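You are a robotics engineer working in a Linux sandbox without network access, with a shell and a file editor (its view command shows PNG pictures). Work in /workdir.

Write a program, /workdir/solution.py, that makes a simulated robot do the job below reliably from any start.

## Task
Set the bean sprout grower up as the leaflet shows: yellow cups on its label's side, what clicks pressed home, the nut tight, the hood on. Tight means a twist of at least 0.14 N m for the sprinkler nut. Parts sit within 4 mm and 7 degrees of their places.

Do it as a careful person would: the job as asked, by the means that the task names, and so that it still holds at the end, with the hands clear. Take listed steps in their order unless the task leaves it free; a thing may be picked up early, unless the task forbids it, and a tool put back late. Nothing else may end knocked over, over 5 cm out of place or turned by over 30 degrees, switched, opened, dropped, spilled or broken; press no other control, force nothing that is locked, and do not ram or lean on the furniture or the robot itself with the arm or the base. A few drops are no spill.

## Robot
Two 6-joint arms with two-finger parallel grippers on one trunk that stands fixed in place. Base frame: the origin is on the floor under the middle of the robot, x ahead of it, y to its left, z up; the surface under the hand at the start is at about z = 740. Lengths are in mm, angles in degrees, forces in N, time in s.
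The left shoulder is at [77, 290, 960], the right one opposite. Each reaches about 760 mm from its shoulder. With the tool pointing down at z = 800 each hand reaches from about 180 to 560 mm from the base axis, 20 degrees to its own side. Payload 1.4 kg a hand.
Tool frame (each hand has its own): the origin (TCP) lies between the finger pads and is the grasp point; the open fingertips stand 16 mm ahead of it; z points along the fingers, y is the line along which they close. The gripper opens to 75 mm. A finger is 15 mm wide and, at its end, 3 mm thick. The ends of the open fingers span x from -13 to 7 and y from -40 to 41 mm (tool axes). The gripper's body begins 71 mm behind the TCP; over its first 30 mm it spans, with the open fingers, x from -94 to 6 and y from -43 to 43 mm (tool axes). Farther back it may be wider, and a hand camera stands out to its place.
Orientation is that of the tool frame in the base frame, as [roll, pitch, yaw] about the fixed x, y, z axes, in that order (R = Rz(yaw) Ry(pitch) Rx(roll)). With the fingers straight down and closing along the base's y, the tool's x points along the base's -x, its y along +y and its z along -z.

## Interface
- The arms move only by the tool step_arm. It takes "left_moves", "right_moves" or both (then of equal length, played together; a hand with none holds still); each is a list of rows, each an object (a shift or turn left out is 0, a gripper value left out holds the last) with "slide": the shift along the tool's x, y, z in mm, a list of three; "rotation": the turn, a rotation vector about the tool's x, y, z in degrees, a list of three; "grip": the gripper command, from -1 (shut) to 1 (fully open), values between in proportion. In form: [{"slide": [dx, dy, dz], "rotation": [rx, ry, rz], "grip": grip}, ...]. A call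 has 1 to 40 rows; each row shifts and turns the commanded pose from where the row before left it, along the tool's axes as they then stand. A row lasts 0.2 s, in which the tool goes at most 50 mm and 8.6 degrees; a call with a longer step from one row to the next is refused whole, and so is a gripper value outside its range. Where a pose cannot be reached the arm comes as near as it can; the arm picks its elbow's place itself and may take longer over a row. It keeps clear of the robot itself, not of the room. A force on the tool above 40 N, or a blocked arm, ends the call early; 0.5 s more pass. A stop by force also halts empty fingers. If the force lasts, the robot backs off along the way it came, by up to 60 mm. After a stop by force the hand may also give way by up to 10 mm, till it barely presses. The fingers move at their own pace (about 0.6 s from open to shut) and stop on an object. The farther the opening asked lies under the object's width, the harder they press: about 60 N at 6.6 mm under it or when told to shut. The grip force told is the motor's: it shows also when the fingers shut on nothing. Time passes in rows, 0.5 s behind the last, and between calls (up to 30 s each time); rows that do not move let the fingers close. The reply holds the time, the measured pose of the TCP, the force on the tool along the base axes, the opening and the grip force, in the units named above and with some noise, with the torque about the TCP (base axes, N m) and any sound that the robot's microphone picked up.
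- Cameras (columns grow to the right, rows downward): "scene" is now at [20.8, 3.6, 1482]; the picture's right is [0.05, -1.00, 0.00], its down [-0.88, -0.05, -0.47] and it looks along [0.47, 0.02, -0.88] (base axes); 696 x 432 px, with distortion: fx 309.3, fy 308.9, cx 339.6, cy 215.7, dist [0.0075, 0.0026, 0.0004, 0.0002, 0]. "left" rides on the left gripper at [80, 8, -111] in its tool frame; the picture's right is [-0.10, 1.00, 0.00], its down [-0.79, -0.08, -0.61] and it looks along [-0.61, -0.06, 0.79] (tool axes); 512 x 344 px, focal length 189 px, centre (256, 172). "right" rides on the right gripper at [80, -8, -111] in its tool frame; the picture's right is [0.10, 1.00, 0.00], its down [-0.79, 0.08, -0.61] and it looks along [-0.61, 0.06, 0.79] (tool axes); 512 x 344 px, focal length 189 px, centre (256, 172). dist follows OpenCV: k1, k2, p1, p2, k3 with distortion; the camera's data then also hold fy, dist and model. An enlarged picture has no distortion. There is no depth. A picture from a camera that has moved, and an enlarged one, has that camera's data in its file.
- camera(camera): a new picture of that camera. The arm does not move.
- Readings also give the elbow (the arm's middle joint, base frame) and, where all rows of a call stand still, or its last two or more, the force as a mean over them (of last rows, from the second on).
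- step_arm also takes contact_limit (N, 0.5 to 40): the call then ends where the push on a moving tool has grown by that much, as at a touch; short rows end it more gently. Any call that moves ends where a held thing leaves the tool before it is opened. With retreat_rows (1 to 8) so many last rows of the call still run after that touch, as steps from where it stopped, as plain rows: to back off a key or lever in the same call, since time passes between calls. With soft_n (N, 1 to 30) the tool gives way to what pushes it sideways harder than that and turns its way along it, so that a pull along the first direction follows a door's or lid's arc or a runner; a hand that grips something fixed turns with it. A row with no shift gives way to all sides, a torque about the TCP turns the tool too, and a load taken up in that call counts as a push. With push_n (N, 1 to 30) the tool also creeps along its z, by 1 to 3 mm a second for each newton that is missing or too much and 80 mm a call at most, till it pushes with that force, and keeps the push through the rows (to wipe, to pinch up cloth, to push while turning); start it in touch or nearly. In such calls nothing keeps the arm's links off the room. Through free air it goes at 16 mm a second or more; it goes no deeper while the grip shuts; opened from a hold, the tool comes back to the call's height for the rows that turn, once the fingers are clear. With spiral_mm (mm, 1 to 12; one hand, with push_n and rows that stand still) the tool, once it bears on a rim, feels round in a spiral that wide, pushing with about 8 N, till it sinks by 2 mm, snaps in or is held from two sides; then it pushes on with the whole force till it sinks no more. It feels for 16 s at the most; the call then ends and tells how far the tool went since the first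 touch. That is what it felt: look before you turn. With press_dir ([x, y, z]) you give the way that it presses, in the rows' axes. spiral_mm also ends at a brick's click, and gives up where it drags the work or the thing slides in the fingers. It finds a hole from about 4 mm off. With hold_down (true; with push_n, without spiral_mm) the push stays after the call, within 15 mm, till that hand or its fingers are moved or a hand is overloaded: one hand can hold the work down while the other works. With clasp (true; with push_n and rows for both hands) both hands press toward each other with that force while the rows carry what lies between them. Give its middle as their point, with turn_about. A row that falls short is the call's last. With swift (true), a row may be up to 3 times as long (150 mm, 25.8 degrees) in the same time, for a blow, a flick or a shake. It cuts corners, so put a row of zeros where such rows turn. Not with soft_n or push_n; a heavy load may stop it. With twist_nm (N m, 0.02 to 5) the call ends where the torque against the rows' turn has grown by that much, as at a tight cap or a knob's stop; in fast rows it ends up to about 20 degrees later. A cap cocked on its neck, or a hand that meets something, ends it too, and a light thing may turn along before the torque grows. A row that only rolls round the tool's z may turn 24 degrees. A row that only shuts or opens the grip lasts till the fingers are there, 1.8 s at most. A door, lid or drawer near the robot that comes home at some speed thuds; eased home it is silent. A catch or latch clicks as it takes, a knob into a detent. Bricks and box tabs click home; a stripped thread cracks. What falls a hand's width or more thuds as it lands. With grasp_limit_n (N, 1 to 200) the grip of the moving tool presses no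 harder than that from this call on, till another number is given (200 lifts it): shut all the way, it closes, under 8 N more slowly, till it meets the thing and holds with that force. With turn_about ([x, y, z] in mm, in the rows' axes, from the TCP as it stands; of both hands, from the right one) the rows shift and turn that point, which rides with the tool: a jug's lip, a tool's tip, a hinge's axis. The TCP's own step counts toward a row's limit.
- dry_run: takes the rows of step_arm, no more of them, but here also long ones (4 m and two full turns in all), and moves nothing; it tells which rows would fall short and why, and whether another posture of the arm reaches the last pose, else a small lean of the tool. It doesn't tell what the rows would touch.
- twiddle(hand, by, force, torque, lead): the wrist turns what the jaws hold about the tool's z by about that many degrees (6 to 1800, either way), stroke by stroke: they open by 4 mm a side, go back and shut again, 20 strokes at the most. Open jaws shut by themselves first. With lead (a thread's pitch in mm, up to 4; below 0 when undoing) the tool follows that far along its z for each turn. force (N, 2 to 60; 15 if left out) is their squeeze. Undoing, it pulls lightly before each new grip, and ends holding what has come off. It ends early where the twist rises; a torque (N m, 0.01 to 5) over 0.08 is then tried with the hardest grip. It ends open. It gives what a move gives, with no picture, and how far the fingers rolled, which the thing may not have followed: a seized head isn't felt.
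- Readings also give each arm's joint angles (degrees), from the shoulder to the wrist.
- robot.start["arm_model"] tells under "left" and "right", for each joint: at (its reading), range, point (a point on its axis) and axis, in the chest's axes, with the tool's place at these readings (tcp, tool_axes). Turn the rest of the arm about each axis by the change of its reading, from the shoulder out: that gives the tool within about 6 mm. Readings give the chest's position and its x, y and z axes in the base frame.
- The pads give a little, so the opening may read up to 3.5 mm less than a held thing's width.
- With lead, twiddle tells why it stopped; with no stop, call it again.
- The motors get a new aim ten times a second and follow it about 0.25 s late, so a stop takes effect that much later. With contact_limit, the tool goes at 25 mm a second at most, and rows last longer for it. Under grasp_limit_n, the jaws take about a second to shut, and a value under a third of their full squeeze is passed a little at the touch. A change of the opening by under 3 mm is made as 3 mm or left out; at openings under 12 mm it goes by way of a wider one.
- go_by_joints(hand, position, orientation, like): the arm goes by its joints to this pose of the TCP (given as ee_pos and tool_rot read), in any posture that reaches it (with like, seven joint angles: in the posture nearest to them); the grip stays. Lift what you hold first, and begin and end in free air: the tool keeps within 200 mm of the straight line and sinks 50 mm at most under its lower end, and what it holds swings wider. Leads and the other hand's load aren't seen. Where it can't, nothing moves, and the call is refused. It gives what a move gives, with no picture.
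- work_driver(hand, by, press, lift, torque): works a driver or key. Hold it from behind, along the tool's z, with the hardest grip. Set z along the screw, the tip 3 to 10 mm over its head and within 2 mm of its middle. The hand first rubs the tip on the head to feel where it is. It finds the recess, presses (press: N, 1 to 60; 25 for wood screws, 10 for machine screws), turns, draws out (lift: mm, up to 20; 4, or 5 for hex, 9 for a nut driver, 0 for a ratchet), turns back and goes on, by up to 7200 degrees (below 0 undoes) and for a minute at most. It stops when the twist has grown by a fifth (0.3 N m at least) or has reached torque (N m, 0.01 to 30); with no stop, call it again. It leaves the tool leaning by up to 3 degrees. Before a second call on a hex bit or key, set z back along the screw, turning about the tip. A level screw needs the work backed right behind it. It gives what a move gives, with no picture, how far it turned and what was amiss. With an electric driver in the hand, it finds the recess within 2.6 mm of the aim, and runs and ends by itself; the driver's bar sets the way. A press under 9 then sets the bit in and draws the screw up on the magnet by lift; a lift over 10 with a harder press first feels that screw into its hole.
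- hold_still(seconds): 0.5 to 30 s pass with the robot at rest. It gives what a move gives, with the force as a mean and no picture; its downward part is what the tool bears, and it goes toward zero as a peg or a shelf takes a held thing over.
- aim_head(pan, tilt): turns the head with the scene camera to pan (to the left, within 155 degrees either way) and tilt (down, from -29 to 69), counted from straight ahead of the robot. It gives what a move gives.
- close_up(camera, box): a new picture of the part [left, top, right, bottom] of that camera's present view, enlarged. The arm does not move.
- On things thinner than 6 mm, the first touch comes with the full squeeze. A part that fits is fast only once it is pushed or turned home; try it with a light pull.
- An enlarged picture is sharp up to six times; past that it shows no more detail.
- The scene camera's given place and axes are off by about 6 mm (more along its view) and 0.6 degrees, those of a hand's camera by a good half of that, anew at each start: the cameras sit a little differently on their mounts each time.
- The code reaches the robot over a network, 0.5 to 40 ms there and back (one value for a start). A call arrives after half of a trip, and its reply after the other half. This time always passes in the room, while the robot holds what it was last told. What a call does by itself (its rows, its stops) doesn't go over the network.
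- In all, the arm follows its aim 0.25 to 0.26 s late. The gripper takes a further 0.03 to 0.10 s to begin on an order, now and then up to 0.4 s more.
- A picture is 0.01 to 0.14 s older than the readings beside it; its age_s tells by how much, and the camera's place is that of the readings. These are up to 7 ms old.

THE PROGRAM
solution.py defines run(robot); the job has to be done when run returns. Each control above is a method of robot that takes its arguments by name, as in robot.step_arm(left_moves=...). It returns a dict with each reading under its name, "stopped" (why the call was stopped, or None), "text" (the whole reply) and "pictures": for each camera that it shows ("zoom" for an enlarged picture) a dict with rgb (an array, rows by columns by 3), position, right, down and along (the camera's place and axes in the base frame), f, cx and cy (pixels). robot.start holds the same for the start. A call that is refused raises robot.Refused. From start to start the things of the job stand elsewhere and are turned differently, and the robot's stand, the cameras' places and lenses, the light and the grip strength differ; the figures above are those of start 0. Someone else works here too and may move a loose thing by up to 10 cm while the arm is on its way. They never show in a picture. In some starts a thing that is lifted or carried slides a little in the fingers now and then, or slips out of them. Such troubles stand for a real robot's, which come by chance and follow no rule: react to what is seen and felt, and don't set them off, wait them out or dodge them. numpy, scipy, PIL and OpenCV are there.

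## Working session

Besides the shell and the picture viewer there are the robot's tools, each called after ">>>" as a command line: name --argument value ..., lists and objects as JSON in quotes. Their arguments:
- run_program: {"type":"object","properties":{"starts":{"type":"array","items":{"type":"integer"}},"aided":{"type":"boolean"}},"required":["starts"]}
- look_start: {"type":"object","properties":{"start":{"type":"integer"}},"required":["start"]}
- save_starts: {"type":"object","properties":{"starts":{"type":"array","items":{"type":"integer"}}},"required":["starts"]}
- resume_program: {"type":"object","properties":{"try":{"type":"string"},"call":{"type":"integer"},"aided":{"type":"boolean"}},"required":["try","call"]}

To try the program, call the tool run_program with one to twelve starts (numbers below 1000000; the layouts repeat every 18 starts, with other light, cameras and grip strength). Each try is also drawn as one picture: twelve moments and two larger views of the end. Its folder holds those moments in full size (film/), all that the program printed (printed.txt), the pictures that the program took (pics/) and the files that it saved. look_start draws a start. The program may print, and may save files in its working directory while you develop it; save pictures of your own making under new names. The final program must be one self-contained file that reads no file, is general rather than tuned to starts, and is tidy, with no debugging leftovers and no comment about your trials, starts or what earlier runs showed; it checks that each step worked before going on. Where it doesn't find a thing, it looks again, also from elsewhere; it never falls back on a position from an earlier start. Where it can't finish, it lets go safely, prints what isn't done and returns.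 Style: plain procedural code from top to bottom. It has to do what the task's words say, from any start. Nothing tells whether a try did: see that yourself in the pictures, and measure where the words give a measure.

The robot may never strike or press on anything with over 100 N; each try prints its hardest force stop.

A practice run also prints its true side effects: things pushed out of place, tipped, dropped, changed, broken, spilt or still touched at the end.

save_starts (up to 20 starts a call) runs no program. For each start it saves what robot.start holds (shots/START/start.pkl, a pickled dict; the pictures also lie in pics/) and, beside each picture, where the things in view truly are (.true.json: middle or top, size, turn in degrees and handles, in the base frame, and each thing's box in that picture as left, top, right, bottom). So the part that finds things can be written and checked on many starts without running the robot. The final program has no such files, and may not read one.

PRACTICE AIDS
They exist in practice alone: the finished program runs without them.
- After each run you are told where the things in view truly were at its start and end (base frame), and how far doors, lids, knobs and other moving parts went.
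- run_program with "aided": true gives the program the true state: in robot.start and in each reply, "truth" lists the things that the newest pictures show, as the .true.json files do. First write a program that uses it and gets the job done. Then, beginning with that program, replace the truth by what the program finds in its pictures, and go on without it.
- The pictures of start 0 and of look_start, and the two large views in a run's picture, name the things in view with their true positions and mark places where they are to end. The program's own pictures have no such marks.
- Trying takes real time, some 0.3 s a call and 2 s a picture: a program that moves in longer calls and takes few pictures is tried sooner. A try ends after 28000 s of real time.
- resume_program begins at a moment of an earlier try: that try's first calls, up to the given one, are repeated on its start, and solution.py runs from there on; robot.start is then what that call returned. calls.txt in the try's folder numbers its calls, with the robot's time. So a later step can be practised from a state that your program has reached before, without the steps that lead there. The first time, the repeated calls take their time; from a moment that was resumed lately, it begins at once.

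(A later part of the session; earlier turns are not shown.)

```bash
cd /workdir; cat src/4_arm.py src/1_kin.py
```

```text
# ---------------------------------------------------------------- moving the soft arms

ARMS, THINGS, SCENE, HEARD = {}, {}, {}, []
STIFFNESS = np.array([80, 80, 80, 10, 10, 10.0])     # N m per radian
MOST_SAG = np.array([0.3, 1.2, 1.2, 1.2, 0.6, 0.5])     # degrees
UP = np.array([0, 0, 1.0])
PADS = np.array([0, 0, 9.0])                            # the middle of the finger pads in the tool's frame


class Trouble(Exception):
    """A step did not go as it should."""


def told_pose(reply, hand):
    return frame(reply[hand + '_ee_pos'], Rotation.from_euler('xyz', reply[hand + '_tool_rot'], degrees=True).as_matrix())


def new_arm(robot, hand):
    """q: joints as read; aim: as ordered; sag and band: middle and half width of the lag that friction leaves;
    bias: what the readings of the joints and the arm's place are off by, and spread its covariance;
    astray: the robot may be aiming elsewhere than ordered."""
    T, view = told_pose(robot.start, hand), make_view(robot.start['pictures'][hand])
    q, mount = inverse(hand, T)[0], inv(T) @ view['pose']
    return dict(robot=robot, hand=hand, q=q, aim=q, width=robot.start[hand + '_width'], held=None, grip=None,
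                ready=False, astray=True, tried=[],
                sag=np.array([0, -0.2, -0.1, 0, 0, 0]), band=np.array([0.2, 1.3, 0.62, 0.75, 0.55, 0.6]),
                bias=np.zeros(9), spread=np.diag(np.square([1.2, 1.2, 1.2, 2.2, 2.2, 3.5, 6, 6, 4])),
                told_mount=mount, mount=mount, mount_score=0.5, lens=view)


def tool(arm, q=None):
    """Where the tool truly is, at the present or other joint readings."""
    return shifted(forward(arm['hand'], (arm['q'] if q is None else q) + arm['bias'][:6]), arm['bias'][6:])


def joints(arm, T):
    """The joint readings that bring the tool to these poses or next to them, and the room that is left
    (degrees to a joint's limit; 2 mm of stretch count as one)."""
    q, stretch = inverse(arm['hand'], shifted(T, -arm['bias'][6:]))
    q = q - arm['bias'][:6]
    room = np.minimum(np.minimum(q - JOINT_LOW, JOINT_HIGH - q).min(-1), stretch / 2 - 4)
    return np.clip(q + np.maximum(24 - q[..., 2:3], 0) * [0, -0.5, 1, -0.5, 0, 0], JOINT_LOW, JOINT_HIGH), room


def rates(arm, point, q=None):
    """How a point that rides with the tool moves (mm) and the tool turns (degrees), per degree of each joint."""
    J = jacobian(arm['hand'], (arm['q'] if q is None else q) + arm['bias'][:6], point - arm['bias'][6:])
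    return np.vstack([np.radians(J[:3]), J[3:]])


def wind_up(arm, q, point, force):
    """How far the joints' aim has to lead them to put an upward force on a point that rides with the tool."""
    return np.degrees(np.degrees(rates(arm, point, q)[2]) * force / 1000 / STIFFNESS)


def lag(arm, q, push=0):
    """The middle of the joints' lag behind their aim, while the hand bears its load and pushes down."""
    weight = 0 if arm['held'] is None else PARTS[arm['held']['kind']]['weight']
    return arm['sag'] + wind_up(arm, q, apply(tool(arm, q), PADS), weight - push)


def listen(reply):
    HEARD.extend(re.findall('pop|snap|click', str(reply.get('heard'))))
    return reply


def order(arm, control, **arguments):
    try:
        reply = getattr(arm['robot'], control)(**arguments)
    except arm['robot'].Refused as refusal:
        arm['astray'] = True
        raise Trouble('%s was refused: %s' % (control, refusal))
    for each in ARMS.values():
        each['q'] = inverse(each['hand'], told_pose(reply, each['hand']))[0]
        each['width'], each['twist'] = reply[each['hand'] + '_width'], reply[each['hand'] + '_moment'][2]
        each['squeeze'] = reply[each['hand'] + '_finger_force']
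        each['astray'] |= control == 'go_by_joints' or bool(reply['stopped'])       # these reset both arms' aims
    listen(reply)
    log_reply(arm, control, reply)  #D
    return reply


def relax(arm):
    """Set the arm's aim to where it is. Close to its own body the robot refuses that, and the arm stays astray."""
    arm['aim'] = arm['q'] + lag(arm, arm['q'])
    T = forward(arm['hand'], arm['aim'])
    try:
        order(arm, 'go_by_joints', hand=arm['hand'], position=T[:3, 3].tolist(),
              orientation=Rotation.from_matrix(T[:3, :3]).as_euler('xyz', degrees=True).tolist())
        arm['astray'] = False
    except Trouble as trouble:
        print('The %s arm stays astray: %s' % (arm['hand'], trouble))


def send(arm, aims, width=None, pressing=False, **how):
    """Order the joints through these aims, and the fingers to a width."""
    rows, pose = [], forward(arm['hand'], arm['aim'])
    for aim in aims:
        step = inv(pose) @ forward(arm['hand'], aim)
        elbow_pace = np.clip((min(aim[2], arm['aim'][2]) - 15) / 6.5, 1.5, 12)      # a stretched arm swings when hurried
        count = 1 + int(max(np.linalg.norm(step[:3, 3]) / 44, np.linalg.norm(rotvec(step[:3, :3])) / 7.6,
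                            abs(aim[2] - arm['aim'][2]) / elbow_pace))
        for T in forward(arm['hand'], np.linspace(arm['aim'], aim, count + 1)[1:]):
            step, pose = (inv(pose) @ T).round(9), T
            rows.append(dict(slide=step[:3, 3].tolist(), rotation=rotvec(step[:3, :3]).tolist()))
        arm['aim'] = aim
    if width is not None:
        rows[0]['grip'] = float(np.clip(width / 37.5 - 1, -1, 1))
    # the robot's guard cuts short, without a word, an order that comes too near its body
    arm['astray'] |= gaps(forward(arm['hand'], aims), hand_balls(arm['hand'], arm['width']), named('robot')).min() < 4
    for k in range(0, len(rows), 40):
        reply = order(arm, 'step_arm', **{arm['hand'] + '_moves': rows[k:k + 40]}, **how)
        if reply['stopped']:
            relax(arm)
            if pressing:
                break
            raise Trouble('the %s arm was stopped: %s' % (arm['hand'], reply['stopped']))
    if not pressing and (np.abs(arm['q'] - arm['aim']) > [5, 5, 5, 9, 9, 9]).any():
        relax(arm)
        raise Trouble('the %s arm fell short' % arm['hand'])


def clicked():
    """Whether the last sound was that of a part going home."""
    return HEARD[-1:] in (['snap'], ['click'])


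def popped():
    """Whether the last sound was that of a part coming out."""
    return HEARD[-1:] == ['pop']


def listen_anew():
    if clicked():
        HEARD.clear()


def learn_lag(arm, way):
    miss = np.clip(arm['aim'] - arm['q'] - lag(arm, arm['q']) - way * arm['band'], -1.5, 1.5) * np.abs(way) * (not arm['astray'])
    log_lag(arm, way)  #D
    arm['sag'] = np.clip(arm['sag'] + miss * np.where(np.abs(miss) > 0.35, 0.7, 0.35), -MOST_SAG, MOST_SAG)
    arm['band'] = np.maximum(arm['band'] + 0.1 * np.clip(miss, -0.3, 0.3) * way, 0.1)


def glide(arm, path, rest=2, width=None, free=True, push=0):
    """Take the joints along a path, each ordered ahead by its lag. free: nothing is touched at the end."""
    q, ahead, aims, run = arm['q'], arm['aim'] - arm['q'], [], np.zeros(6)
    for goal in path:
        way = np.sign(goal - q) * (np.abs(goal - q) > 0.02)
        ahead = np.where(way != 0, lag(arm, goal, push) + way * arm['band'], ahead)
        run = np.where(way * run < 0, 0, run) + goal - q
        aims.append(goal + ahead)
        q = goal
    send(arm, aims + aims[-1:] * rest, width)
    if free:
        learn_lag(arm, np.sign(run) * (np.abs(run) > 0.6))


def straight(arm, T, stride=12, **how):
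    """Move the tool along a straight line, stride mm a row."""
    here = tool(arm)
    step = inv(here) @ T
    count = 1 + int(max(np.linalg.norm(step[:3, 3]) / stride, np.linalg.norm(rotvec(step[:3, :3])) / 5))
    path, room = joints(arm, between(here, T, np.arange(1, count + 1) / count))
    if room.min() < -10:
        raise Trouble('out of the %s arm\'s reach' % arm['hand'])
    glide(arm, path, **how)


def settle(arm, T, tolerance=1.5):
    """Move the tool to a pose, and again where the pads come to rest too far off it."""
    for _ in range(4):
        straight(arm, T, 6)
        miss = apply(inv(T) @ tool(arm), PADS) - PADS
        note('miss', miss)  #D
        if np.abs(miss).max() < tolerance:
            return


def nudge(arm, step):
    """Turn some joints by a little while the others rest; a very small turn gets a run-up, to slide and not stick."""
    way, before, middle = np.sign(step), arm['q'], arm['q'] + lag(arm, arm['q'])
    small = way * (np.abs(step) < 0.45)
    run_up = [middle - small * (arm['band'] + 0.5)] * 2 if small.any() else []
    send(arm, run_up + [middle + step + way * arm['band']] * 4)
    learn_lag(arm, np.where(way != 0, way, np.sign(arm['q'] - before) * (np.abs(arm['q'] - before) > 0.3)))


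def press(arm, force):
    """Push straight down through the pads; a force of 0 takes the push off and leaves the load to what it stands on."""
    wind = wind_up(arm, arm['q'], apply(tool(arm), PADS), -force)
    aim = arm['q'] + arm['sag'] + wind + np.clip(4 * wind, -arm['band'], arm['band'])
    send(arm, list(np.linspace(arm['aim'], aim, 4)[1:]) + [aim], pressing=True)


def feel_in(arm):
    """Feel round in a spiral until the held part sinks, and push it on."""
    down = -tool(arm)[2, :3]
    order(arm, 'step_arm', **{arm['hand'] + '_moves': [{}] * 5}, push_n=12, spiral_mm=4, press_dir=down.tolist())
    relax(arm)


def set_fingers(arm, width, squeeze=200):
    send(arm, [arm['aim']], width, grasp_limit_n=squeeze)


# ---------------------------------------------------------------- finding a way

def in_the_way(arm, *leave_out):
    return [t for t in THINGS.values() if t['kind'] != 'robot' and not any(t is other for other in (arm['held'], *leave_out))]


def clearance(arm, poses, balls, things):
    """For each pose the gaps to the things and, last, to the robot's body as its guard reckons it from the readings."""
    as_read = forward(arm['hand'], joints(arm, poses)[0])
    return np.c_[gaps(poses, balls, things), gaps(as_read, balls, named('robot')) - 6]


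def load_balls(arm):
    balls = hand_balls(arm['hand'], arm['width'])
    if arm['held'] is None:
        return balls
    load = part_balls(arm['held']['kind'])
    return np.vstack([balls, np.c_[apply(inv(arm['grip']), load[:, :3]), load[:, 3]]])


def backed_off(arm, T):
    """Joint angles for the pose itself, for poses above it and nearer the shoulder, and with the shoulder raised."""
    inward = np.r_[unit(shoulder(arm['hand'])[:2] - T[:2, 3]), 0]
    q, room = joints(arm, shifted(T, np.array([up * UP + back * inward for up in (0, 35, 70, 110, 150, 200)
                                                for back in (0, 50, 120, -50)])))
    return np.vstack([q[:1], q[1:][room[1:] > 2], q[0] - np.outer([6, 11, 17], np.eye(6)[1])])


def spaced(arm, corners, stride):
    """Joint angles along the corners, the tool at most stride mm and a few degrees from one to the next."""
    poses, path = tool(arm, np.array(corners)), []
    for a, b, A, B in zip(corners, corners[1:], poses, poses[1:]):
        count = max(np.linalg.norm(B[:3, 3] - A[:3, 3]) / stride, np.linalg.norm(rotvec(A[:3, :3].T @ B[:3, :3])) / 7,
                    np.abs(b - a).max() / 9)
        path += list(np.linspace(a, b, int(np.ceil(count)) + 1)[1:])
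    return np.array([corners[0]] + path)


def travel(arm, T, width=None, margin=22):
    """Take the tool to a pose by the shortest of some ways that keep clear of everything."""
    goal, room = joints(arm, T)
    if room < -10:
        raise Trouble('out of the %s arm\'s reach' % arm['hand'])
    if arm['astray']:
        relax(arm)
    balls, things = load_balls(arm), in_the_way(arm)
    if width is not None:
        balls = np.vstack([balls, hand_balls(arm['hand'], width)])
    ends = np.array([tool(arm), T])
    end_gaps = clearance(arm, ends, balls, things)

    def shortfall(a, b):
        poses = tool(arm, spaced(arm, [a, b], 16))
        away = np.linalg.norm(poses[:, None, :3, 3] - ends[:, :3, 3], axis=2)
        wanted = np.minimum((end_gaps + 0.3 * away[..., None] - 2).min(1), margin)
        return max(0, (wanted - clearance(arm, poses, balls, things)).max())

    outs, ins = backed_off(arm, ends[0]), backed_off(arm, T)
    out_points, in_points = tool(arm, outs)[:, :3, 3], tool(arm, ins)[:, :3, 3]
    length = (np.linalg.norm(out_points - ends[0, :3, 3], axis=1)[:, None] + np.linalg.norm(in_points - T[:3, 3], axis=1)
              + np.linalg.norm(out_points[:, None] - in_points, axis=2))
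    lack = np.maximum.outer([shortfall(arm['q'], q) for q in outs], [shortfall(q, goal) for q in ins])
    best, best_cost = None, np.inf
    for k in np.argsort(length + 60 * lack, axis=None)[:150]:
        i, j = np.unravel_index(k, length.shape)
        if length[i, j] + 60 * lack[i, j] >= best_cost:
            break
        lack[i, j] = max(lack[i, j], shortfall(outs[i], ins[j]))
        if length[i, j] + 60 * lack[i, j] < best_cost:
            best, best_cost = (i, j), length[i, j] + 60 * lack[i, j]
    note('travel', arm['hand'], T[:3, 3], 'len %.0f lack %.1f' % (length[best], lack[best]))  #D
    if lack[best] > margin - 6:
        raise Trouble('no free way for the %s arm' % arm['hand'])
    path = spaced(arm, [arm['q'], outs[best[0]], ins[best[1]], goal], 40 if arm['held'] is None else 28)
    arm['sag'] = arm['sag'] / 2
    glide(arm, [*path[1:-1], *(goal + share * (path[-2:][0] - goal) for share in (0.4, 0.12, 0))], width=width, free=False)
    if arm['astray']:
        relax(arm)


def park(arm):
    T = tool_pose([230, 480 * SIDE[arm['hand']], 1020], 0, 0)
    if np.linalg.norm(tool(arm)[:3, 3] - T[:3, 3]) > 40:
        travel(arm, T)


def park_others(arm):
    for other in ARMS.values():
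        if other is not arm:
            park(other)
import re

import cv2
import numpy as np
from scipy.optimize import linear_sum_assignment
from scipy.spatial.transform import Rotation

# ---------------------------------------------------------------- poses (mm, degrees)

def turn(axis, deg):
    """Rotation matrices about x, y or z (axis 0, 1, 2), for one angle or an array of them."""
    a = np.radians(np.asarray(deg, float))
    R = np.zeros(a.shape + (3, 3))
    i, j = (axis + 1) % 3, (axis + 2) % 3
    R[..., axis, axis] = 1
    R[..., i, i] = R[..., j, j] = np.cos(a)
    R[..., j, i] = np.sin(a)
    R[..., i, j] = -np.sin(a)
    return R


def frame(p=(0, 0, 0), R=np.eye(3)):
    p, R = np.asarray(p, float), np.asarray(R, float)
    T = np.zeros(np.broadcast_shapes(p.shape[:-1], R.shape[:-2]) + (4, 4))
    T[..., :3, :3], T[..., :3, 3], T[..., 3, 3] = R, p, 1
    return T


def inv(T):
    return np.linalg.inv(T)


def apply(T, points):
    return np.asarray(points, float) @ T[:3, :3].T + T[:3, 3]


def unit(v):
    v = np.asarray(v, float)
    return v / np.maximum(np.linalg.norm(v, axis=-1, keepdims=True), 1e-12)


def rotvec(R):
    return Rotation.from_matrix(R).as_rotvec(degrees=True)


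def rotmat(w):
    return Rotation.from_rotvec(np.array(w, float), degrees=True).as_matrix()


def shifted(T, d):
    return frame(T[..., :3, 3] + d, T[..., :3, :3])


def between(A, B, shares):
    """Poses on the straight way from A to B."""
    s = np.asarray(shares, float)[:, None]
    w = rotvec(A[:3, :3].T @ B[:3, :3])
    return frame(A[:3, 3] + s * (B[:3, 3] - A[:3, 3]), A[:3, :3] @ rotmat(s * w))


def tool_pose(p, yaw, lean):
    """Fingers down and closing level; lean > 0 tips them away from the hand's camera."""
    return frame(p, turn(2, yaw) @ turn(1, 180 - np.asarray(lean, float)))


# ---------------------------------------------------------------- the arms' kinematics

SIDE = {'left': 1, 'right': -1}
UPPER_ARM, FOREARM, WRIST_DROP = 264.0, np.array([245.0, 0, 60.0]), 74.0
WRIST_TO_TCP = np.array([43.8, 0, 166.25])
JOINT_LOW = np.array([-140, -88, 2, -88, -88, -118.0])
JOINT_HIGH = np.array([140, 118, 175, 88, 88, 118.0])


def shoulder(hand):
    return np.array([60.2, 0.1 + 300 * SIDE[hand], 960.0])


def chain(hand, q):
    """The tool's pose, and a point on and the direction of each joint's axis."""
    q = np.asarray(q, float)
    R1 = turn(2, q[..., 0])
    R4 = R1 @ turn(1, q[..., 1] + q[..., 2] + q[..., 3] - 180)
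    R5 = R4 @ turn(0, q[..., 4])
    R = R5 @ turn(2, q[..., 5]) @ turn(1, 180)
    p2 = shoulder(hand) + 20 * R1[..., 0]
    p3 = p2 + UPPER_ARM * (R1 @ turn(1, q[..., 1]))[..., 2]
    p4 = p3 + R1 @ turn(1, q[..., 1] + q[..., 2] - 90) @ FOREARM
    p5 = p4 - WRIST_DROP * R4[..., 2]
    points = np.stack([shoulder(hand) + 0 * p2, p2, p3, p4, p5, p5], -2)
    axes = np.stack([R1[..., 2], R1[..., 1], R1[..., 1], R1[..., 1], R4[..., 0], R5[..., 2]], -2)
    return frame(p5 + R @ WRIST_TO_TCP, R), points, axes


def forward(hand, q):
    return chain(hand, q)[0]


def jacobian(hand, q, point):
    """Motion of a point that rides with the tool (mm) and the tool's turn (rad), per radian of each joint."""
    _, points, axes = chain(hand, q)
    return np.vstack([np.cross(axes, point - points).T, axes.T])


def inverse(hand, T):
    """Joint angles for tool poses, and how much farther the arm could stretch (below 0: out of reach)."""
    R = T[..., :3, :3] @ turn(1, 180)
    w = T[..., :3, 3] - T[..., :3, :3] @ WRIST_TO_TCP - shoulder(hand)
    q1 = np.degrees(np.arctan2(w[..., 1], w[..., 0]))
    R = turn(2, -q1) @ R
    pitch = np.arctan2(R[..., 0, 2], R[..., 2, 2])
    q5 = np.degrees(np.arcsin(np.clip(-R[..., 1, 2], -1, 1)))
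    q6 = np.degrees(np.arctan2(R[..., 1, 0], R[..., 1, 1]))
    out = np.hypot(w[..., 0], w[..., 1]) - 20 + WRIST_DROP * np.sin(pitch)
    up = w[..., 2] + WRIST_DROP * np.cos(pitch)
    fore, span = np.linalg.norm(FOREARM), np.hypot(out, up)
    bend = np.arccos(np.clip((span ** 2 - UPPER_ARM ** 2 - fore ** 2) / (2 * UPPER_ARM * fore), -1, 1))
    q2 = np.degrees(np.arctan2(out, up) - np.arctan2(fore * np.sin(bend), UPPER_ARM + fore * np.cos(bend)))
    q3 = np.degrees(bend + np.arctan2(FOREARM[2], FOREARM[0]))
    return np.stack([q1, q2, q3, np.degrees(pitch) + 180 - q2 - q3, q5, q6], -1), UPPER_ARM + fore - span
```

```bash
cd /workdir; cat src/3_parts.py src/5_look.py dev/hooks.py; cat dev/tr.sh dev/sh.sh
```

```text
# ---------------------------------------------------------------- the parts (origin: middle of the underside)

CORNERS = [(1, 1), (1, -1), (-1, 1), (-1, -1)]
QUARTERS = [frame(R=turn(2, a)) for a in (0, 90, 180, 270)]
BAR = np.array([(5.8, 4), (4.75, 5), (-4.75, 5), (-5.8, 4), (-5.8, -4), (-4.75, -5), (4.75, -5), (5.8, -4)])
SPOKE = loft([np.c_[np.full(8, x), size * BAR + [0, 5]] for x, size in ((11.5, 1), (44, 1), (45, 0.8), (45, 0))], True)
SHAPES = {
    'robot': block(163, 443, 700, 860),
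    'board': block(169, 408.4, -9.5, 0),
    'basket': loft([rounded(142 - inset, 106 - inset, 25 - inset, z) for inset, z in ((20, 0), (0, 0), (0, 80), (3, 80), (3, 3))]),
    'leaflet': block(1, 208, 0, 312),
    'tank': join(square([(0, 0), (92, 0), (92, 37), (85, 37), (85, 48.3), (83.4, 51), (82, 51), (82, 6), (0, 6)]),
                 square([(25, 6), (23.6, 6), (23.6, 13), (21.4, 13), (21.4, 6), (20, 6)]),
                 lathe([(0, 6), (5, 6), (5, 13.7), (3.6, 16.1), (0, 16.1)], at=(0, -48), sides=20),
                 *[block(6, 6, 6, 39.5, (76 * a, 76 * b)) for a, b in CORNERS]),
    'cap': lathe([(4, 8), (5.5, 8), (5.5, 0), (11, 0), (11, 17), (8, 20), (0, 20)]),
    'pump': join(square([(0, 0), (18, 0), (20, 2), (20, 20), (9, 20)]),
                 lathe([(14, 20), (13.1, 20), (13.1, 30), (8.7, 30), (8.7, 18), (0, 18)])),
    'deck': join(square([(78, 0), (79.5, 0), (79.5, 4.5), (78, 4.5)]),
                 lathe([(16, 4.5), (15, 4.5), (15, 30), (8.5, 30), (8.5, 0)]),
                 *[loft([oblong(39.75, 39.75, 0, (39.75 * a, 39.75 * b), 8), ring(26.1, 0, 32, (40 * a, 40 * b), 45),
                         ring(26.1, 4.5, 32, (40 * a, 40 * b), 45), oblong(39.75, 39.75, 4.5, (39.75 * a, 39.75 * b), 8)])
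                   for a, b in CORNERS]),
    'riser': lathe([(0, 0), (8, 0), (8, 82), (3.7, 82), (3.7, 105.8), (2.7, 106.8), (0, 106.8)], sides=24),
    'holder': lathe([(0, 0), (16.1, 0), (16.1, 20), (8.8, 20), (8.8, 0)]),
    'cup': lathe([(0, 0), (23, 0), (25, 11.4), (29.3, 11.4), (29.3, 15.5), (27.3, 15.5), (27.3, 55), (24.1, 55),
                  (24.1, 20), (0, 20)]),
    'weight': join(lathe([(0, 0), (23, 0), (23, 2.5), (0, 2.5)]),
                   lathe([(0, 2.5), (7.1, 2.5), (7.1, 12.6), (9.1, 18.3), (9.1, 27), (5, 30.4), (0, 31)], True, sides=20)),
    'cross': join(lathe([(4.5, 4), (4.5, 0), (13.1, 0), (13.1, 10), (4.5, 10), (4.5, 4)]), *[moved(SPOKE, T) for T in QUARTERS]),
    'nut': join(lathe([(0, 3.8), (15.1, 3.8), (15.1, 14.8), (5, 14.8)], sides=10), lathe([(0, 0), (8.8, 0), (8.8, 3.8)], sides=20),
                lathe([(5.3, 14.81), (4.3, 14.81), (4.3, 13.8)], sides=20)),
    'hood': join(square([(83, 99.8), (90.5, 99.8), (90.5, 104.8), (81.9, 104.8), (81.9, 99.8), (83, 99.8)]),
                 square([(88, 0), (90.5, 0), (90.5, 11.8), (86.7, 11.8), (86.7, 0), (88, 0)]),
                 lathe([(0, 105), (12.2, 105), (12.2, 115.5), (14, 119.2), (14, 126.5), (7, 128.4), (0, 129)], True)),
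}

# Solids to keep clear of: x, y, bottom, top, half length, half width, corner radius, wall (99: filled)
SOLIDS = {
    'robot': [(0, 0, 0, 860, 163, 445, 0, 999)] + [(60, y, 860, 1015, 61, 61, 61, 99) for y in (300, -300)],
    'table': [(0, 0, -60, 0, 900, 900, 0, 999)],
    'board': [(0, 0, -30, 0, 170, 410, 0, 999)],
    'basket': [(0, 0, 0, 82, 143, 107, 24, 999)],
    'leaflet': [(20, 0, 0, 312, 22, 210, 0, 99)],
    'peg': [(0, 0, 0, 20, 4.5, 4.5, 4.5, 99)],
    'tank': [(0, 0, 0, 37, 92, 92, 0, 10), (0, 0, 0, 51, 85, 85, 0, 3), (0, 0, 0, 6, 92, 92, 0, 99),
             (0, 0, 0, 13, 23.6, 23.6, 0, 2.2)],
    'cap': [(0, 0, 0, 20, 11, 11, 11, 99)],
    'pump': [(0, 0, 0, 20, 20, 20, 0, 99), (0, 0, 20, 30, 13.1, 13.1, 13.1, 99)],
    'deck': [(0, 0, 0, 4.5, 79.5, 79.5, 0, 99), (0, 0, 0, 30, 15, 15, 15, 99)],
    'riser': [(0, 0, 0, 82, 8, 8, 8, 99), (0, 0, 82, 107, 4, 4, 4, 99)],
    'holder': [(0, 0, 0, 20, 16, 16, 16, 99)],
    'cup': [(0, 0, 0, 55, 27.3, 27.3, 27.3, 3.2), (0, 0, 0, 33, 27.3, 27.3, 27.3, 99)],
    'weight': [(0, 0, 0, 3, 23, 23, 23, 99), (0, 0, 0, 31, 9.1, 9.1, 9.1, 99)],
    'cross': [(0, 0, 0, 10, 45, 5.6, 0, 99), (0, 0, 0, 10, 5.6, 45, 0, 99), (0, 0, 0, 10, 13.2, 13.2, 13.2, 99)],
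    'nut': [(0, 0, 0, 15, 14.3, 14.3, 14.3, 99)],
    'hood': [(0, 0, 0, 105, 90.5, 90.5, 0, 99), (0, 0, 105, 129, 13.9, 13.9, 13.9, 99)],
}

# width: between the pads; tips: height of the fingertips on the part; waist: height of the pads to turn it over;
# out: from the part's axis to the pads; facets: the turn from one grip to the next; squeeze: N; free: lift that frees it;
# repeat: turn that leaves it the same; entry: how far above its seat it starts to engage; play: how far off it may come down;
# weight: N
PARTS = {
    'cap': dict(width=22, tips=4, waist=10, out=0, facets=5, squeeze=30, free=10, repeat=5, entry=9.3, play=0.8, weight=0),
    'pump': dict(width=26.2, tips=21, waist=27, out=0, facets=5, squeeze=50, free=10, repeat=90, entry=6.2, play=1.0, weight=0),
    'deck': dict(width=30, tips=9, waist=19, out=0, facets=5, squeeze=50, free=12, repeat=90, entry=11.5, play=1.0, weight=0),
    'riser': dict(width=16, tips=55, waist=55, out=0, facets=5, squeeze=50, free=28, repeat=5, entry=44, play=0.5, weight=0),
    'cup': dict(width=54.6, tips=33, waist=38, out=0, facets=5, squeeze=20, free=10, repeat=5, entry=11.4, play=1.2, weight=0),
    'weight': dict(width=18.2, tips=13, waist=22, out=0, facets=5, squeeze=30, free=10, repeat=5, entry=13.5, play=0.8, weight=0),
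    'cross': dict(width=11.2, tips=-1, waist=6, out=28, facets=90, squeeze=50, free=15, repeat=90, entry=25, play=0.5, weight=0),
    'nut': dict(width=28.5, tips=3, waist=8.5, out=0, facets=36, squeeze=9, free=10, repeat=1, entry=7, play=0.5, weight=0),
    'hood': dict(width=28, tips=112, waist=122, out=0, facets=5, squeeze=60, free=10, repeat=90, entry=14, play=1.0, weight=2.7),
}
CLICKING = ('cap', 'pump', 'riser')

# The fingers' sections: z, far x, outer and inner face (from the pad), near x
FINGER = np.array([(-58, -94, 30, 5, 6), (-45, -65, 20.4, 4, 6), (-30, -45, 14.1, 2, 6), (-15, -28, 7.7, 0.35, 6),
                   (-4.2, -22, 5.5, 0.45, 6), (3, -16, 4.3, 0.25, 6), (11.1, -9, 2.9, 0.35, 6), (16, -7, 2.95, 0.8, 4.2)])


def fingers(width, grow=0.0):
    rings = np.array([[[near + grow, outer + grow, z], [far - grow, inner + 0.5 + grow, z], [far - grow, inner - grow, z],
                       [near - 0.5 + grow, inner - grow, z]] for z, far, outer, inner, near in FINGER[int(grow == 0):]])
    rings = rings + [0, width / 2, grow]
    rings = np.concatenate([rings, np.tile(rings[-1].mean(0), (1, 4, 1))])
    return join(loft(rings, True), loft(rings[:, ::-1] * [1, -1, 1], True))


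def hand_balls(hand, width):
    """Balls (x, y, z, radius) that fill the fingers, the gripper, its camera and the wrist."""
    balls = [(-44, 0, -135, 32), (-44, 0, -166, 55), (-44, 0, -240, 50), (90, 9 * SIDE[hand], -121, 17)]
    balls += [(x, 6 * SIDE[hand], -122, 9) for x in (10, 25, 40, 55, 70)]
    balls += [(x, y, -86, 18) for x in (-80, -56, -32, -8) for y in (-29, 0, 29)]
    for z in (14.2, 9, 3, -4, -12, -22, -33, -45, -58):
        far, outer, near = (np.interp(z, FINGER[:, 0], FINGER[:, k]) for k in (1, 2, 4))
        r = outer / 2 + 0.3
        for x in np.linspace(far + r, near - r, 3 if z > 0 else 4):
            balls += [(x, side * (width / 2 + r), z, r) for side in (1, -1)]
    return np.array(balls)


def part_balls(kind):
    """Small balls on the rims of a part."""
    rims = [oblong(a - 2, b - 2, z, (x, y), 1 + int(max(a, b) / 14)) if corner == 0 else ring(a - 2, z, 8, (x, y))
            for x, y, low, high, a, b, corner, _ in SOLIDS[kind] for z in np.linspace(low + 2, high - 2, 2 + int((high - low) / 40))]
    return np.pad(np.concatenate(rims), ((0, 0), (0, 1)), constant_values=2)


def gaps(poses, balls, things):
    """For each pose of the balls, the least distance to each of the things."""
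    points = poses[:, None, :3, 3] + balls[:, :3] @ poses[:, :3, :3].transpose(0, 2, 1)
    least = np.full((len(poses), len(things)), 99.0)
    for k, thing in enumerate(things):
        p = apply(inv(thing['pose']), points)
        for x, y, low, high, a, b, corner, wall in thing['solids']:
            u, v = np.abs(p[..., 0] - x) - a + corner, np.abs(p[..., 1] - y) - b + corner
            side = np.hypot(np.maximum(u, 0), np.maximum(v, 0)) + np.minimum(np.maximum(u, v), 0) - corner
            side, up = np.maximum(side, -side - wall), np.maximum(p[..., 2] - high, low - p[..., 2])
            gap = np.hypot(np.maximum(side, 0), np.maximum(up, 0)) + np.minimum(np.maximum(side, up), 0)
            least[:, k] = np.minimum(least[:, k], (gap - balls[:, 3]).min(1))
    return least

# ---------------------------------------------------------------- looking with the hand cameras

def close_up(robot, camera, lens, pose, points, margin):
    """An enlarged picture that holds the points with margin mm around them."""
    seen = apply(inv(pose), points)
    seen[:, 2] = np.maximum(seen[:, 2], 30)
    uv, pad, size = pixels(lens, seen), margin * lens['f'] / seen[:, 2:], lens['size']
    low, high = np.clip((uv - pad).min(0), 0, size), np.clip((uv + pad).max(0), 0, size)
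    half = size / 2 * max(((high - low) / size).max(), 1 / 6)
    middle = np.clip((low + high) / 2, half, size - half)
    box = np.r_[middle - half, middle + half].round().astype(int).tolist()
    return listen(robot.close_up(camera=camera, box=box))['pictures']['zoom']


def hand_view(arm, points, margin):
    picture = close_up(arm['robot'], arm['hand'], arm['lens'], tool(arm) @ arm['mount'], points, margin)
    view = make_view(picture)
    arm['q'] = inverse(arm['hand'], view['pose'] @ inv(arm['told_mount']))[0]
    view['pose'] = tool(arm) @ arm['mount']
    return view


def scene_view(points, margin):
    return make_view(close_up(SCENE['robot'], 'scene', SCENE['lens'], SCENE['pose'], points, margin), SCENE['pose'])


def outline(thing):
    return apply(thing['pose'], part_balls(thing['kind'])[:, :3])


def faces_of(things):
    return np.concatenate([np.zeros((0, 3, 3))] + [apply(t['pose'], SHAPES[t['kind']]['faces']) for t in things
                                                   if t['kind'] in SHAPES and t['kind'] != 'board'])


def hand_faces(arm):
    return apply(tool(arm), join(fingers(arm['width'], 0.8), block(50, 52, -101, -58, (-42, 0)))['faces'])


def screens(arm, *wanted):
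    """The faces that may hide the wanted things from the hand's camera."""
    if arm['held'] is not None:
        arm['held']['pose'] = tool(arm) @ inv(arm['grip'])
    others = [t for t in THINGS.values() if not any(t is w for w in wanted)
              and (t['kind'] == 'robot' or np.linalg.norm(t['pose'][:3, 3] - tool(arm)[:3, 3]) < 300)]
    return np.concatenate([hand_faces(arm), faces_of(others)])


def find_mount(arm):
    """Learn from the open fingers where the camera truly sits on the hand."""
    view = hand_view(arm, apply(tool(arm), [[0, -38, 16], [0, 38, 16], [0, 0, -25]]), 10)
    guesses = [tool(arm) @ frame(depth * unit(arm['mount'][:3, 3])) for depth in range(-16, 17, 2)]
    T, score, _ = locate(view, fingers(arm['width']), guesses, 13, [3, 3, 3, 0.25, 0.25, 0.25], keep=len(guesses))
    show('mount', view, [(fingers(arm['width']), T)], None, score, (inv(tool(arm)) @ T)[:3, 3])  #D
    if score > arm['mount_score']:
        arm['mount'], arm['mount_score'] = inv(T) @ view['pose'], score


def bias_rates(arm, T):
    """How a pose seen by the hand's camera changes with the arm's bias, along and about its own axes."""
    H = np.c_[rates(arm, T[:3, 3]), np.eye(6)[:, :3]]
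    return np.vstack([T[:3, :3].T @ H[:3], T[:3, :3].T @ H[3:]])


def sight(arm, view, shape, expected, doubt, blockers, least=0.35, gate=np.inf):
    """Find a shape in the hand's view near its expected pose, and learn the arm's bias from where it shows."""
    doubt = np.asarray(doubt, float)
    spread = arm['spread'] + np.diag(np.square([0.15, 0.2, 0.2, 0.3, 0.3, 0.3, 0.3, 0.3, 0.3]))
    H = bias_rates(arm, expected)
    scatter = H @ spread @ H.T + np.diag(doubt ** 2)
    size = np.sqrt(np.diag(scatter))
    draws = np.random.default_rng(0).multivariate_normal(np.zeros(6), scatter, int(np.clip(4 * size.max() ** 2, 6, 40)))
    guesses = [expected] + [expected @ frame(d[:3], rotmat(d[3:])) for d in draws]
    T, score, info = locate(view, shape, guesses, 6 + 2.5 * size[:3].max(), 1.5 * size, blockers, 2 + len(draws) // 8, 5)
    show('sight', view, [(shape, T)], blockers, score, (inv(expected) @ T)[:3, 3], rotvec((inv(expected) @ T)[:3, :3]), size)  #D
    if score < least:
        return None
    miss = inv(expected) @ T
    noise = np.linalg.inv(info + 1e-4 * np.eye(6)) + np.diag(np.square([0.5, 0.5, 0.5, 0.2, 0.2, 0.2]))
    miss, trust = np.r_[miss[:3, 3], rotvec(miss[:3, :3])], np.linalg.inv(scatter + noise)
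    note('chi %.1f' % (miss @ trust @ miss))  #D
    if miss @ trust @ miss > gate:
        return None
    gain = spread @ H.T @ trust
    arm['bias'] = arm['bias'] - gain @ miss
    arm['spread'] = spread - gain @ H @ spread
    seen, view['pose'] = inv(view['pose']) @ T, tool(arm) @ arm['mount']
    return view['pose'] @ seen


def fitted():
    """The tank, and then all that sits in it."""
    return sorted((t for t in THINGS.values() if t['fitted']), key=lambda t: t['kind'] != 'tank')


def shape_of(group):
    """Things as one shape, in the frame of the first."""
    return join(*[moved(SHAPES[t['kind']], inv(group[0]['pose']) @ t['pose']) for t in group])


def move_along(group, T):
    """Give the first of some things a new pose; the others go with it."""
    shift = T @ inv(group[0]['pose'])
    for thing in group:
        thing['pose'] = shift @ thing['pose']


def sight_grower(arm, around, margin=25):
    """Find the tank with all that is in it."""
    for doubt in ([1, 1, 1, 0.2, 0.2, 0.5], [10, 10, 4, 2, 2, 5]):
        view = hand_view(arm, around, margin)
        T = sight(arm, view, shape_of(fitted()), SCENE['tank'], doubt, screens(arm, *fitted()))
        if T is not None:
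            move_along(fitted(), T)
            return view
    raise Trouble('the %s hand does not see the tank' % arm['hand'])


def heading(T):
    return np.degrees(np.arctan2(T[1, 0], T[0, 0]))


def check_load(arm):
    """See how the held part sits in the fingers; where it is not as it was, seek it more widely."""
    thing, pads = arm['held'], frame([0, 0, 9])
    shape = moved(SHAPES[thing['kind']], inv(pads) @ inv(arm['grip']))
    axis, best = arm['grip'][2, :3], (None, 0)
    for doubt, count in ((1, 5), (4, 40)):
        arm['held']['pose'] = tool(arm) @ inv(arm['grip'])
        view, blockers = hand_view(arm, outline(thing), 4 + 4 * doubt), screens(arm, thing)
        draws = np.random.default_rng(0).normal(size=(count, 3)) * doubt * [1.5, 1.5, 0.5]
        guesses = [tool(arm) @ pads @ frame([0, 0, c], turn(1, a) @ rotmat(b * axis)) for a, b, c in [(0, 0, 0), *draws]]
        F, score, info = locate(view, shape, guesses, 4 * doubt, np.array([1, 0.5, 1, 0.7, 2, 1.5]) * doubt, blockers, 2 + doubt)
        slide = inv(tool(arm) @ pads) @ F
        show('load', view, [(shape, F)], blockers, score, slide[:3, 3], rotvec(slide[:3, :3]), np.sqrt(np.diag(np.linalg.inv(info + 1e-2 * np.eye(6)))), arm['width'], DEV['reply'][arm['hand'] + '_finger_force'])  #D
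        if score > best[1] + 0.03:
            best = slide, score
        if score > 0.55:
            break
    if best[1] < 0.3:
        raise Trouble('the %s is not seen in the fingers' % thing['name'])
    arm['grip'] = arm['grip'] @ pads @ inv(best[0]) @ inv(pads)
    thing['pose'] = tool(arm) @ inv(arm['grip'])
    return view

# ================================================================ development hooks
import pickle, time
np.set_printoptions(precision=2, suppress=True, linewidth=200)
DEV = dict(n=0, calls=0, t=0, fits=[])
def note(*a):
    with open('trace.txt', 'a') as f: print('[%d %.0fs]' % (DEV['calls'], DEV['t']), *a, file=f)
def begin_log(robot):
    for name in ('step_arm', 'go_by_joints', 'close_up', 'camera', 'aim_head', 'hold_still', 'twiddle'):
        def wrap(f):
            def g(**k):
                DEV['calls'] += 1
                r = f(**k)
                if 'truth' in r: DEV['truth'] = r['truth']
                return r
            return g
        setattr(robot, name, wrap(getattr(robot, name)))
def log_reply(arm, control, reply):
    DEV['t'] = reply['t']; DEV['reply'] = reply
    if reply['t'] > LIMIT: raise TimeUp()
    extra = [l for l in reply['text'].split('\n') if l.split(':')[0] not in reply and 'joints allow' not in l and l.strip()]
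    if np.abs(arm['q'] - arm['aim']).max() > 8 and control == 'step_arm':
        note('LAG', arm['q'], arm['aim'], [l for l in reply['text'].split('\n') if not l.startswith(('left', 'right', 'chest', 'head'))], reply[arm['hand'] + '_wrist_force'])
    known = ('t', 'stopped', 'text', 'pictures', 'truth', 'chest position', 'chest axes', 'head pan, tilt')
    extra += ['%s=%s' % kv for kv in reply.items() if kv[0] not in known and not kv[0].startswith(('left', 'right'))]
    extra = [e for e in extra if not e.startswith(('stops so far', 'stopped in'))]
    if reply['stopped'] or extra: note('REPLY', control, reply['stopped'], extra)
def where(arm, seat, tag):
    D = inv(seat) @ tool(arm) @ inv(arm['grip']); r = DEV['reply']; h = arm['hand']
    note(tag, D[:3, 3], rotvec(D[:3, :3]), 'F', r[h + '_wrist_force'], 'w', arm['width'])
def show(tag, view, items, blockers, score, *more):
    DEV['n'] += 1
    im = np.ascontiguousarray((255 * (view['rgb'] / 255.) ** 0.7).astype(np.uint8)[..., ::-1])
    for shape, T in items:
        p, _ = edge_points(view, shape, T, blockers, 250)
        for u in pixels(view, apply(inv(view['pose']) @ T, p)):
            cv2.circle(im, tuple(np.round(u * 16).astype(int).tolist()), 8, (255, 255, 0), -1, cv2.LINE_AA, 4)
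    cv2.imwrite('v%03d_%s.jpg' % (DEV['n'], tag), im)
    note('v%03d' % DEV['n'], tag, '%.2f' % score, *more)
    with open('fits.pkl', 'ab') as f:
        pickle.dump(dict(n=DEV['n'], tag=tag, call=DEV['calls'], pose=view['pose'], T=items[0][1], score=score,
                         things={k: (t['kind'], t['pose'], t['fitted']) for k, t in THINGS.items()},
                         arms={h: dict(tool=tool(a), width=a['width'], q=a['q'], held=a['held'] and a['held']['name']) for h, a in ARMS.items()},
                         f=view['f'], centre=view['centre']), f)
def checkpoint(name, done):
    state = dict(calls=DEV['calls'], things=THINGS, done=done, heard=HEARD, scene={k: v if k != 'lens' else dict({a: v[a] for a in ('f', 'size', 'centre', 'pose', 'grey')}, tone=v['tone'].clip(0, 255).astype(np.uint8)) for k, v in SCENE.items() if k != 'robot'},
                 arms={h: {k: (v if k != 'lens' else {a: v[a] for a in ('f', 'size', 'centre')}) for k, v in a.items() if k != 'robot'} for h, a in ARMS.items()})
    pickle.dump(state, open('state_%04d_%s.pkl' % (DEV['calls'], name.replace(' ', '_')), 'wb'))
    note('checkpoint', name)
STATE = None
def resume(robot, done):
    if STATE is None: return False
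    import base64
    s = pickle.loads(base64.b64decode(STATE)); THINGS.update(s['things']); SCENE.update(s['scene']); SCENE['robot'] = robot; done.update(s['done']); SCENE['lens']['tone'] = np.float32(SCENE['lens']['tone']); DEV['calls'] = s['calls']
    for h, a in s['arms'].items(): ARMS[h] = dict(a, robot=robot)
    if 'robot' not in THINGS: THINGS['robot'] = dict(name='robot', kind='robot', pose=frame(), fitted=False)
    for t in THINGS.values(): t['solids'] = SOLIDS.get(t['kind'], t.get('solids'))
    return True
def truth_nut(thread, gap, skew):
    d = {t['name'][-5:]: t['yaw'] for t in DEV.get('truth', []) if any(k in t['name'] for k in ('nut', 'cross', 'tank', 'riser'))}
    note('thread %.2f gap %.2f skew %.1f' % (thread, gap, skew), d, 'rel', (d.get('r nut', 0) - d.get(' pipe', 0) + 180) % 360 - 180)

NAMES = {'cup deck': 'deck', 'soybean cup': 'yellow cup', 'mung bean cup': 'green cup', 'bean weight': 'weight', 'sprinkler cross': 'cross','smoked hood': 'hood', 'drain cap': 'cap', 'water pump': 'pump', 'riser pipe': 'riser', 'sprinkler nut': 'nut'}
def report(robot):
    note('stock', 'missing', missing(), '; '.join('%s %s %.0f' % (k, centre(t).round().astype(int).tolist(), tilt(t['pose'])) for k, t in THINGS.items() if t['name'] in KIT))
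_new_arm = new_arm
def new_arm(robot, hand):
    return _new_arm(robot, hand) if STATE is None else None

def log_lag(arm, way):
    if arm['astray'] or not way[1:4].any(): return
    unit_wind = wind_up(arm, arm['q'], apply(tool(arm), PADS), 1)
    with open('lag.txt', 'a') as f:
        print(arm['hand'], arm['held']['kind'] if arm['held'] else 'none', *np.r_[way, arm['aim'] - arm['q'], unit_wind, arm['band'], arm['q']].round(3), file=f)
def seen_bias(arm, base, place):
    kind = arm['held']['kind']
    if kind not in ('riser', 'cross', 'nut', 'cap', 'pump'): return
    seat = look_at_work(arm, base) @ place
    P = arm['held']['pose']
    eye = (tool(arm) @ arm['mount'])[:3, 3]
    for z in (0, PARTS[kind]['entry']):
        foot = apply(P, [0, 0, z]); off = foot - apply(seat, [0, 0, z]); along = unit((foot - eye) * [1, 1, 0])
        note('SEEN', kind, 'z%.0f along %.2f across %.2f up %.2f' % (z, off @ along, off @ np.cross(UP, along), off[2]), 'tilt', rotvec((inv(seat) @ P)[:3, :3]))
def true_lean():
    return [(t['name'], t['centre'], t['tilt']) for t in DEV.get('truth', []) if t['name'] in ('riser pipe', 'sprinkler nut')]
def probe(arm):
    return False

LIMIT = 1800
class TimeUp(Exception): pass
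_run = run
def run(robot):
    try: _run(robot)
    except TimeUp: print('dev time limit')
#!/bin/sh
# tr.sh run pattern-from [lines] : compact trace
f=$(ls -d runs/$1*)/trace.txt
awk -v p="$2" 'index($0,p){on=1} on' $f | grep -v -E "${X:-chi |travel |\] miss |\] line |\] press |checkpoint}" | sed -E 's/ +/ /g; s/\[ /[/g; s/np.float64//g' | cut -c1-${W:-170} | head -${3:-40}
#!/bin/sh
# sh.sh run from to [width]
awk -v a=$2 -v b=$3 '{n=substr($1,2)+0; if(n>=a&&n<=b) print}' runs/$1/trace.txt | grep -v -E "${X:-chi |travel |\] line }" | sed -E 's/ +/ /g; s/\[ /[/g' | cut -c1-${4:-170}
```

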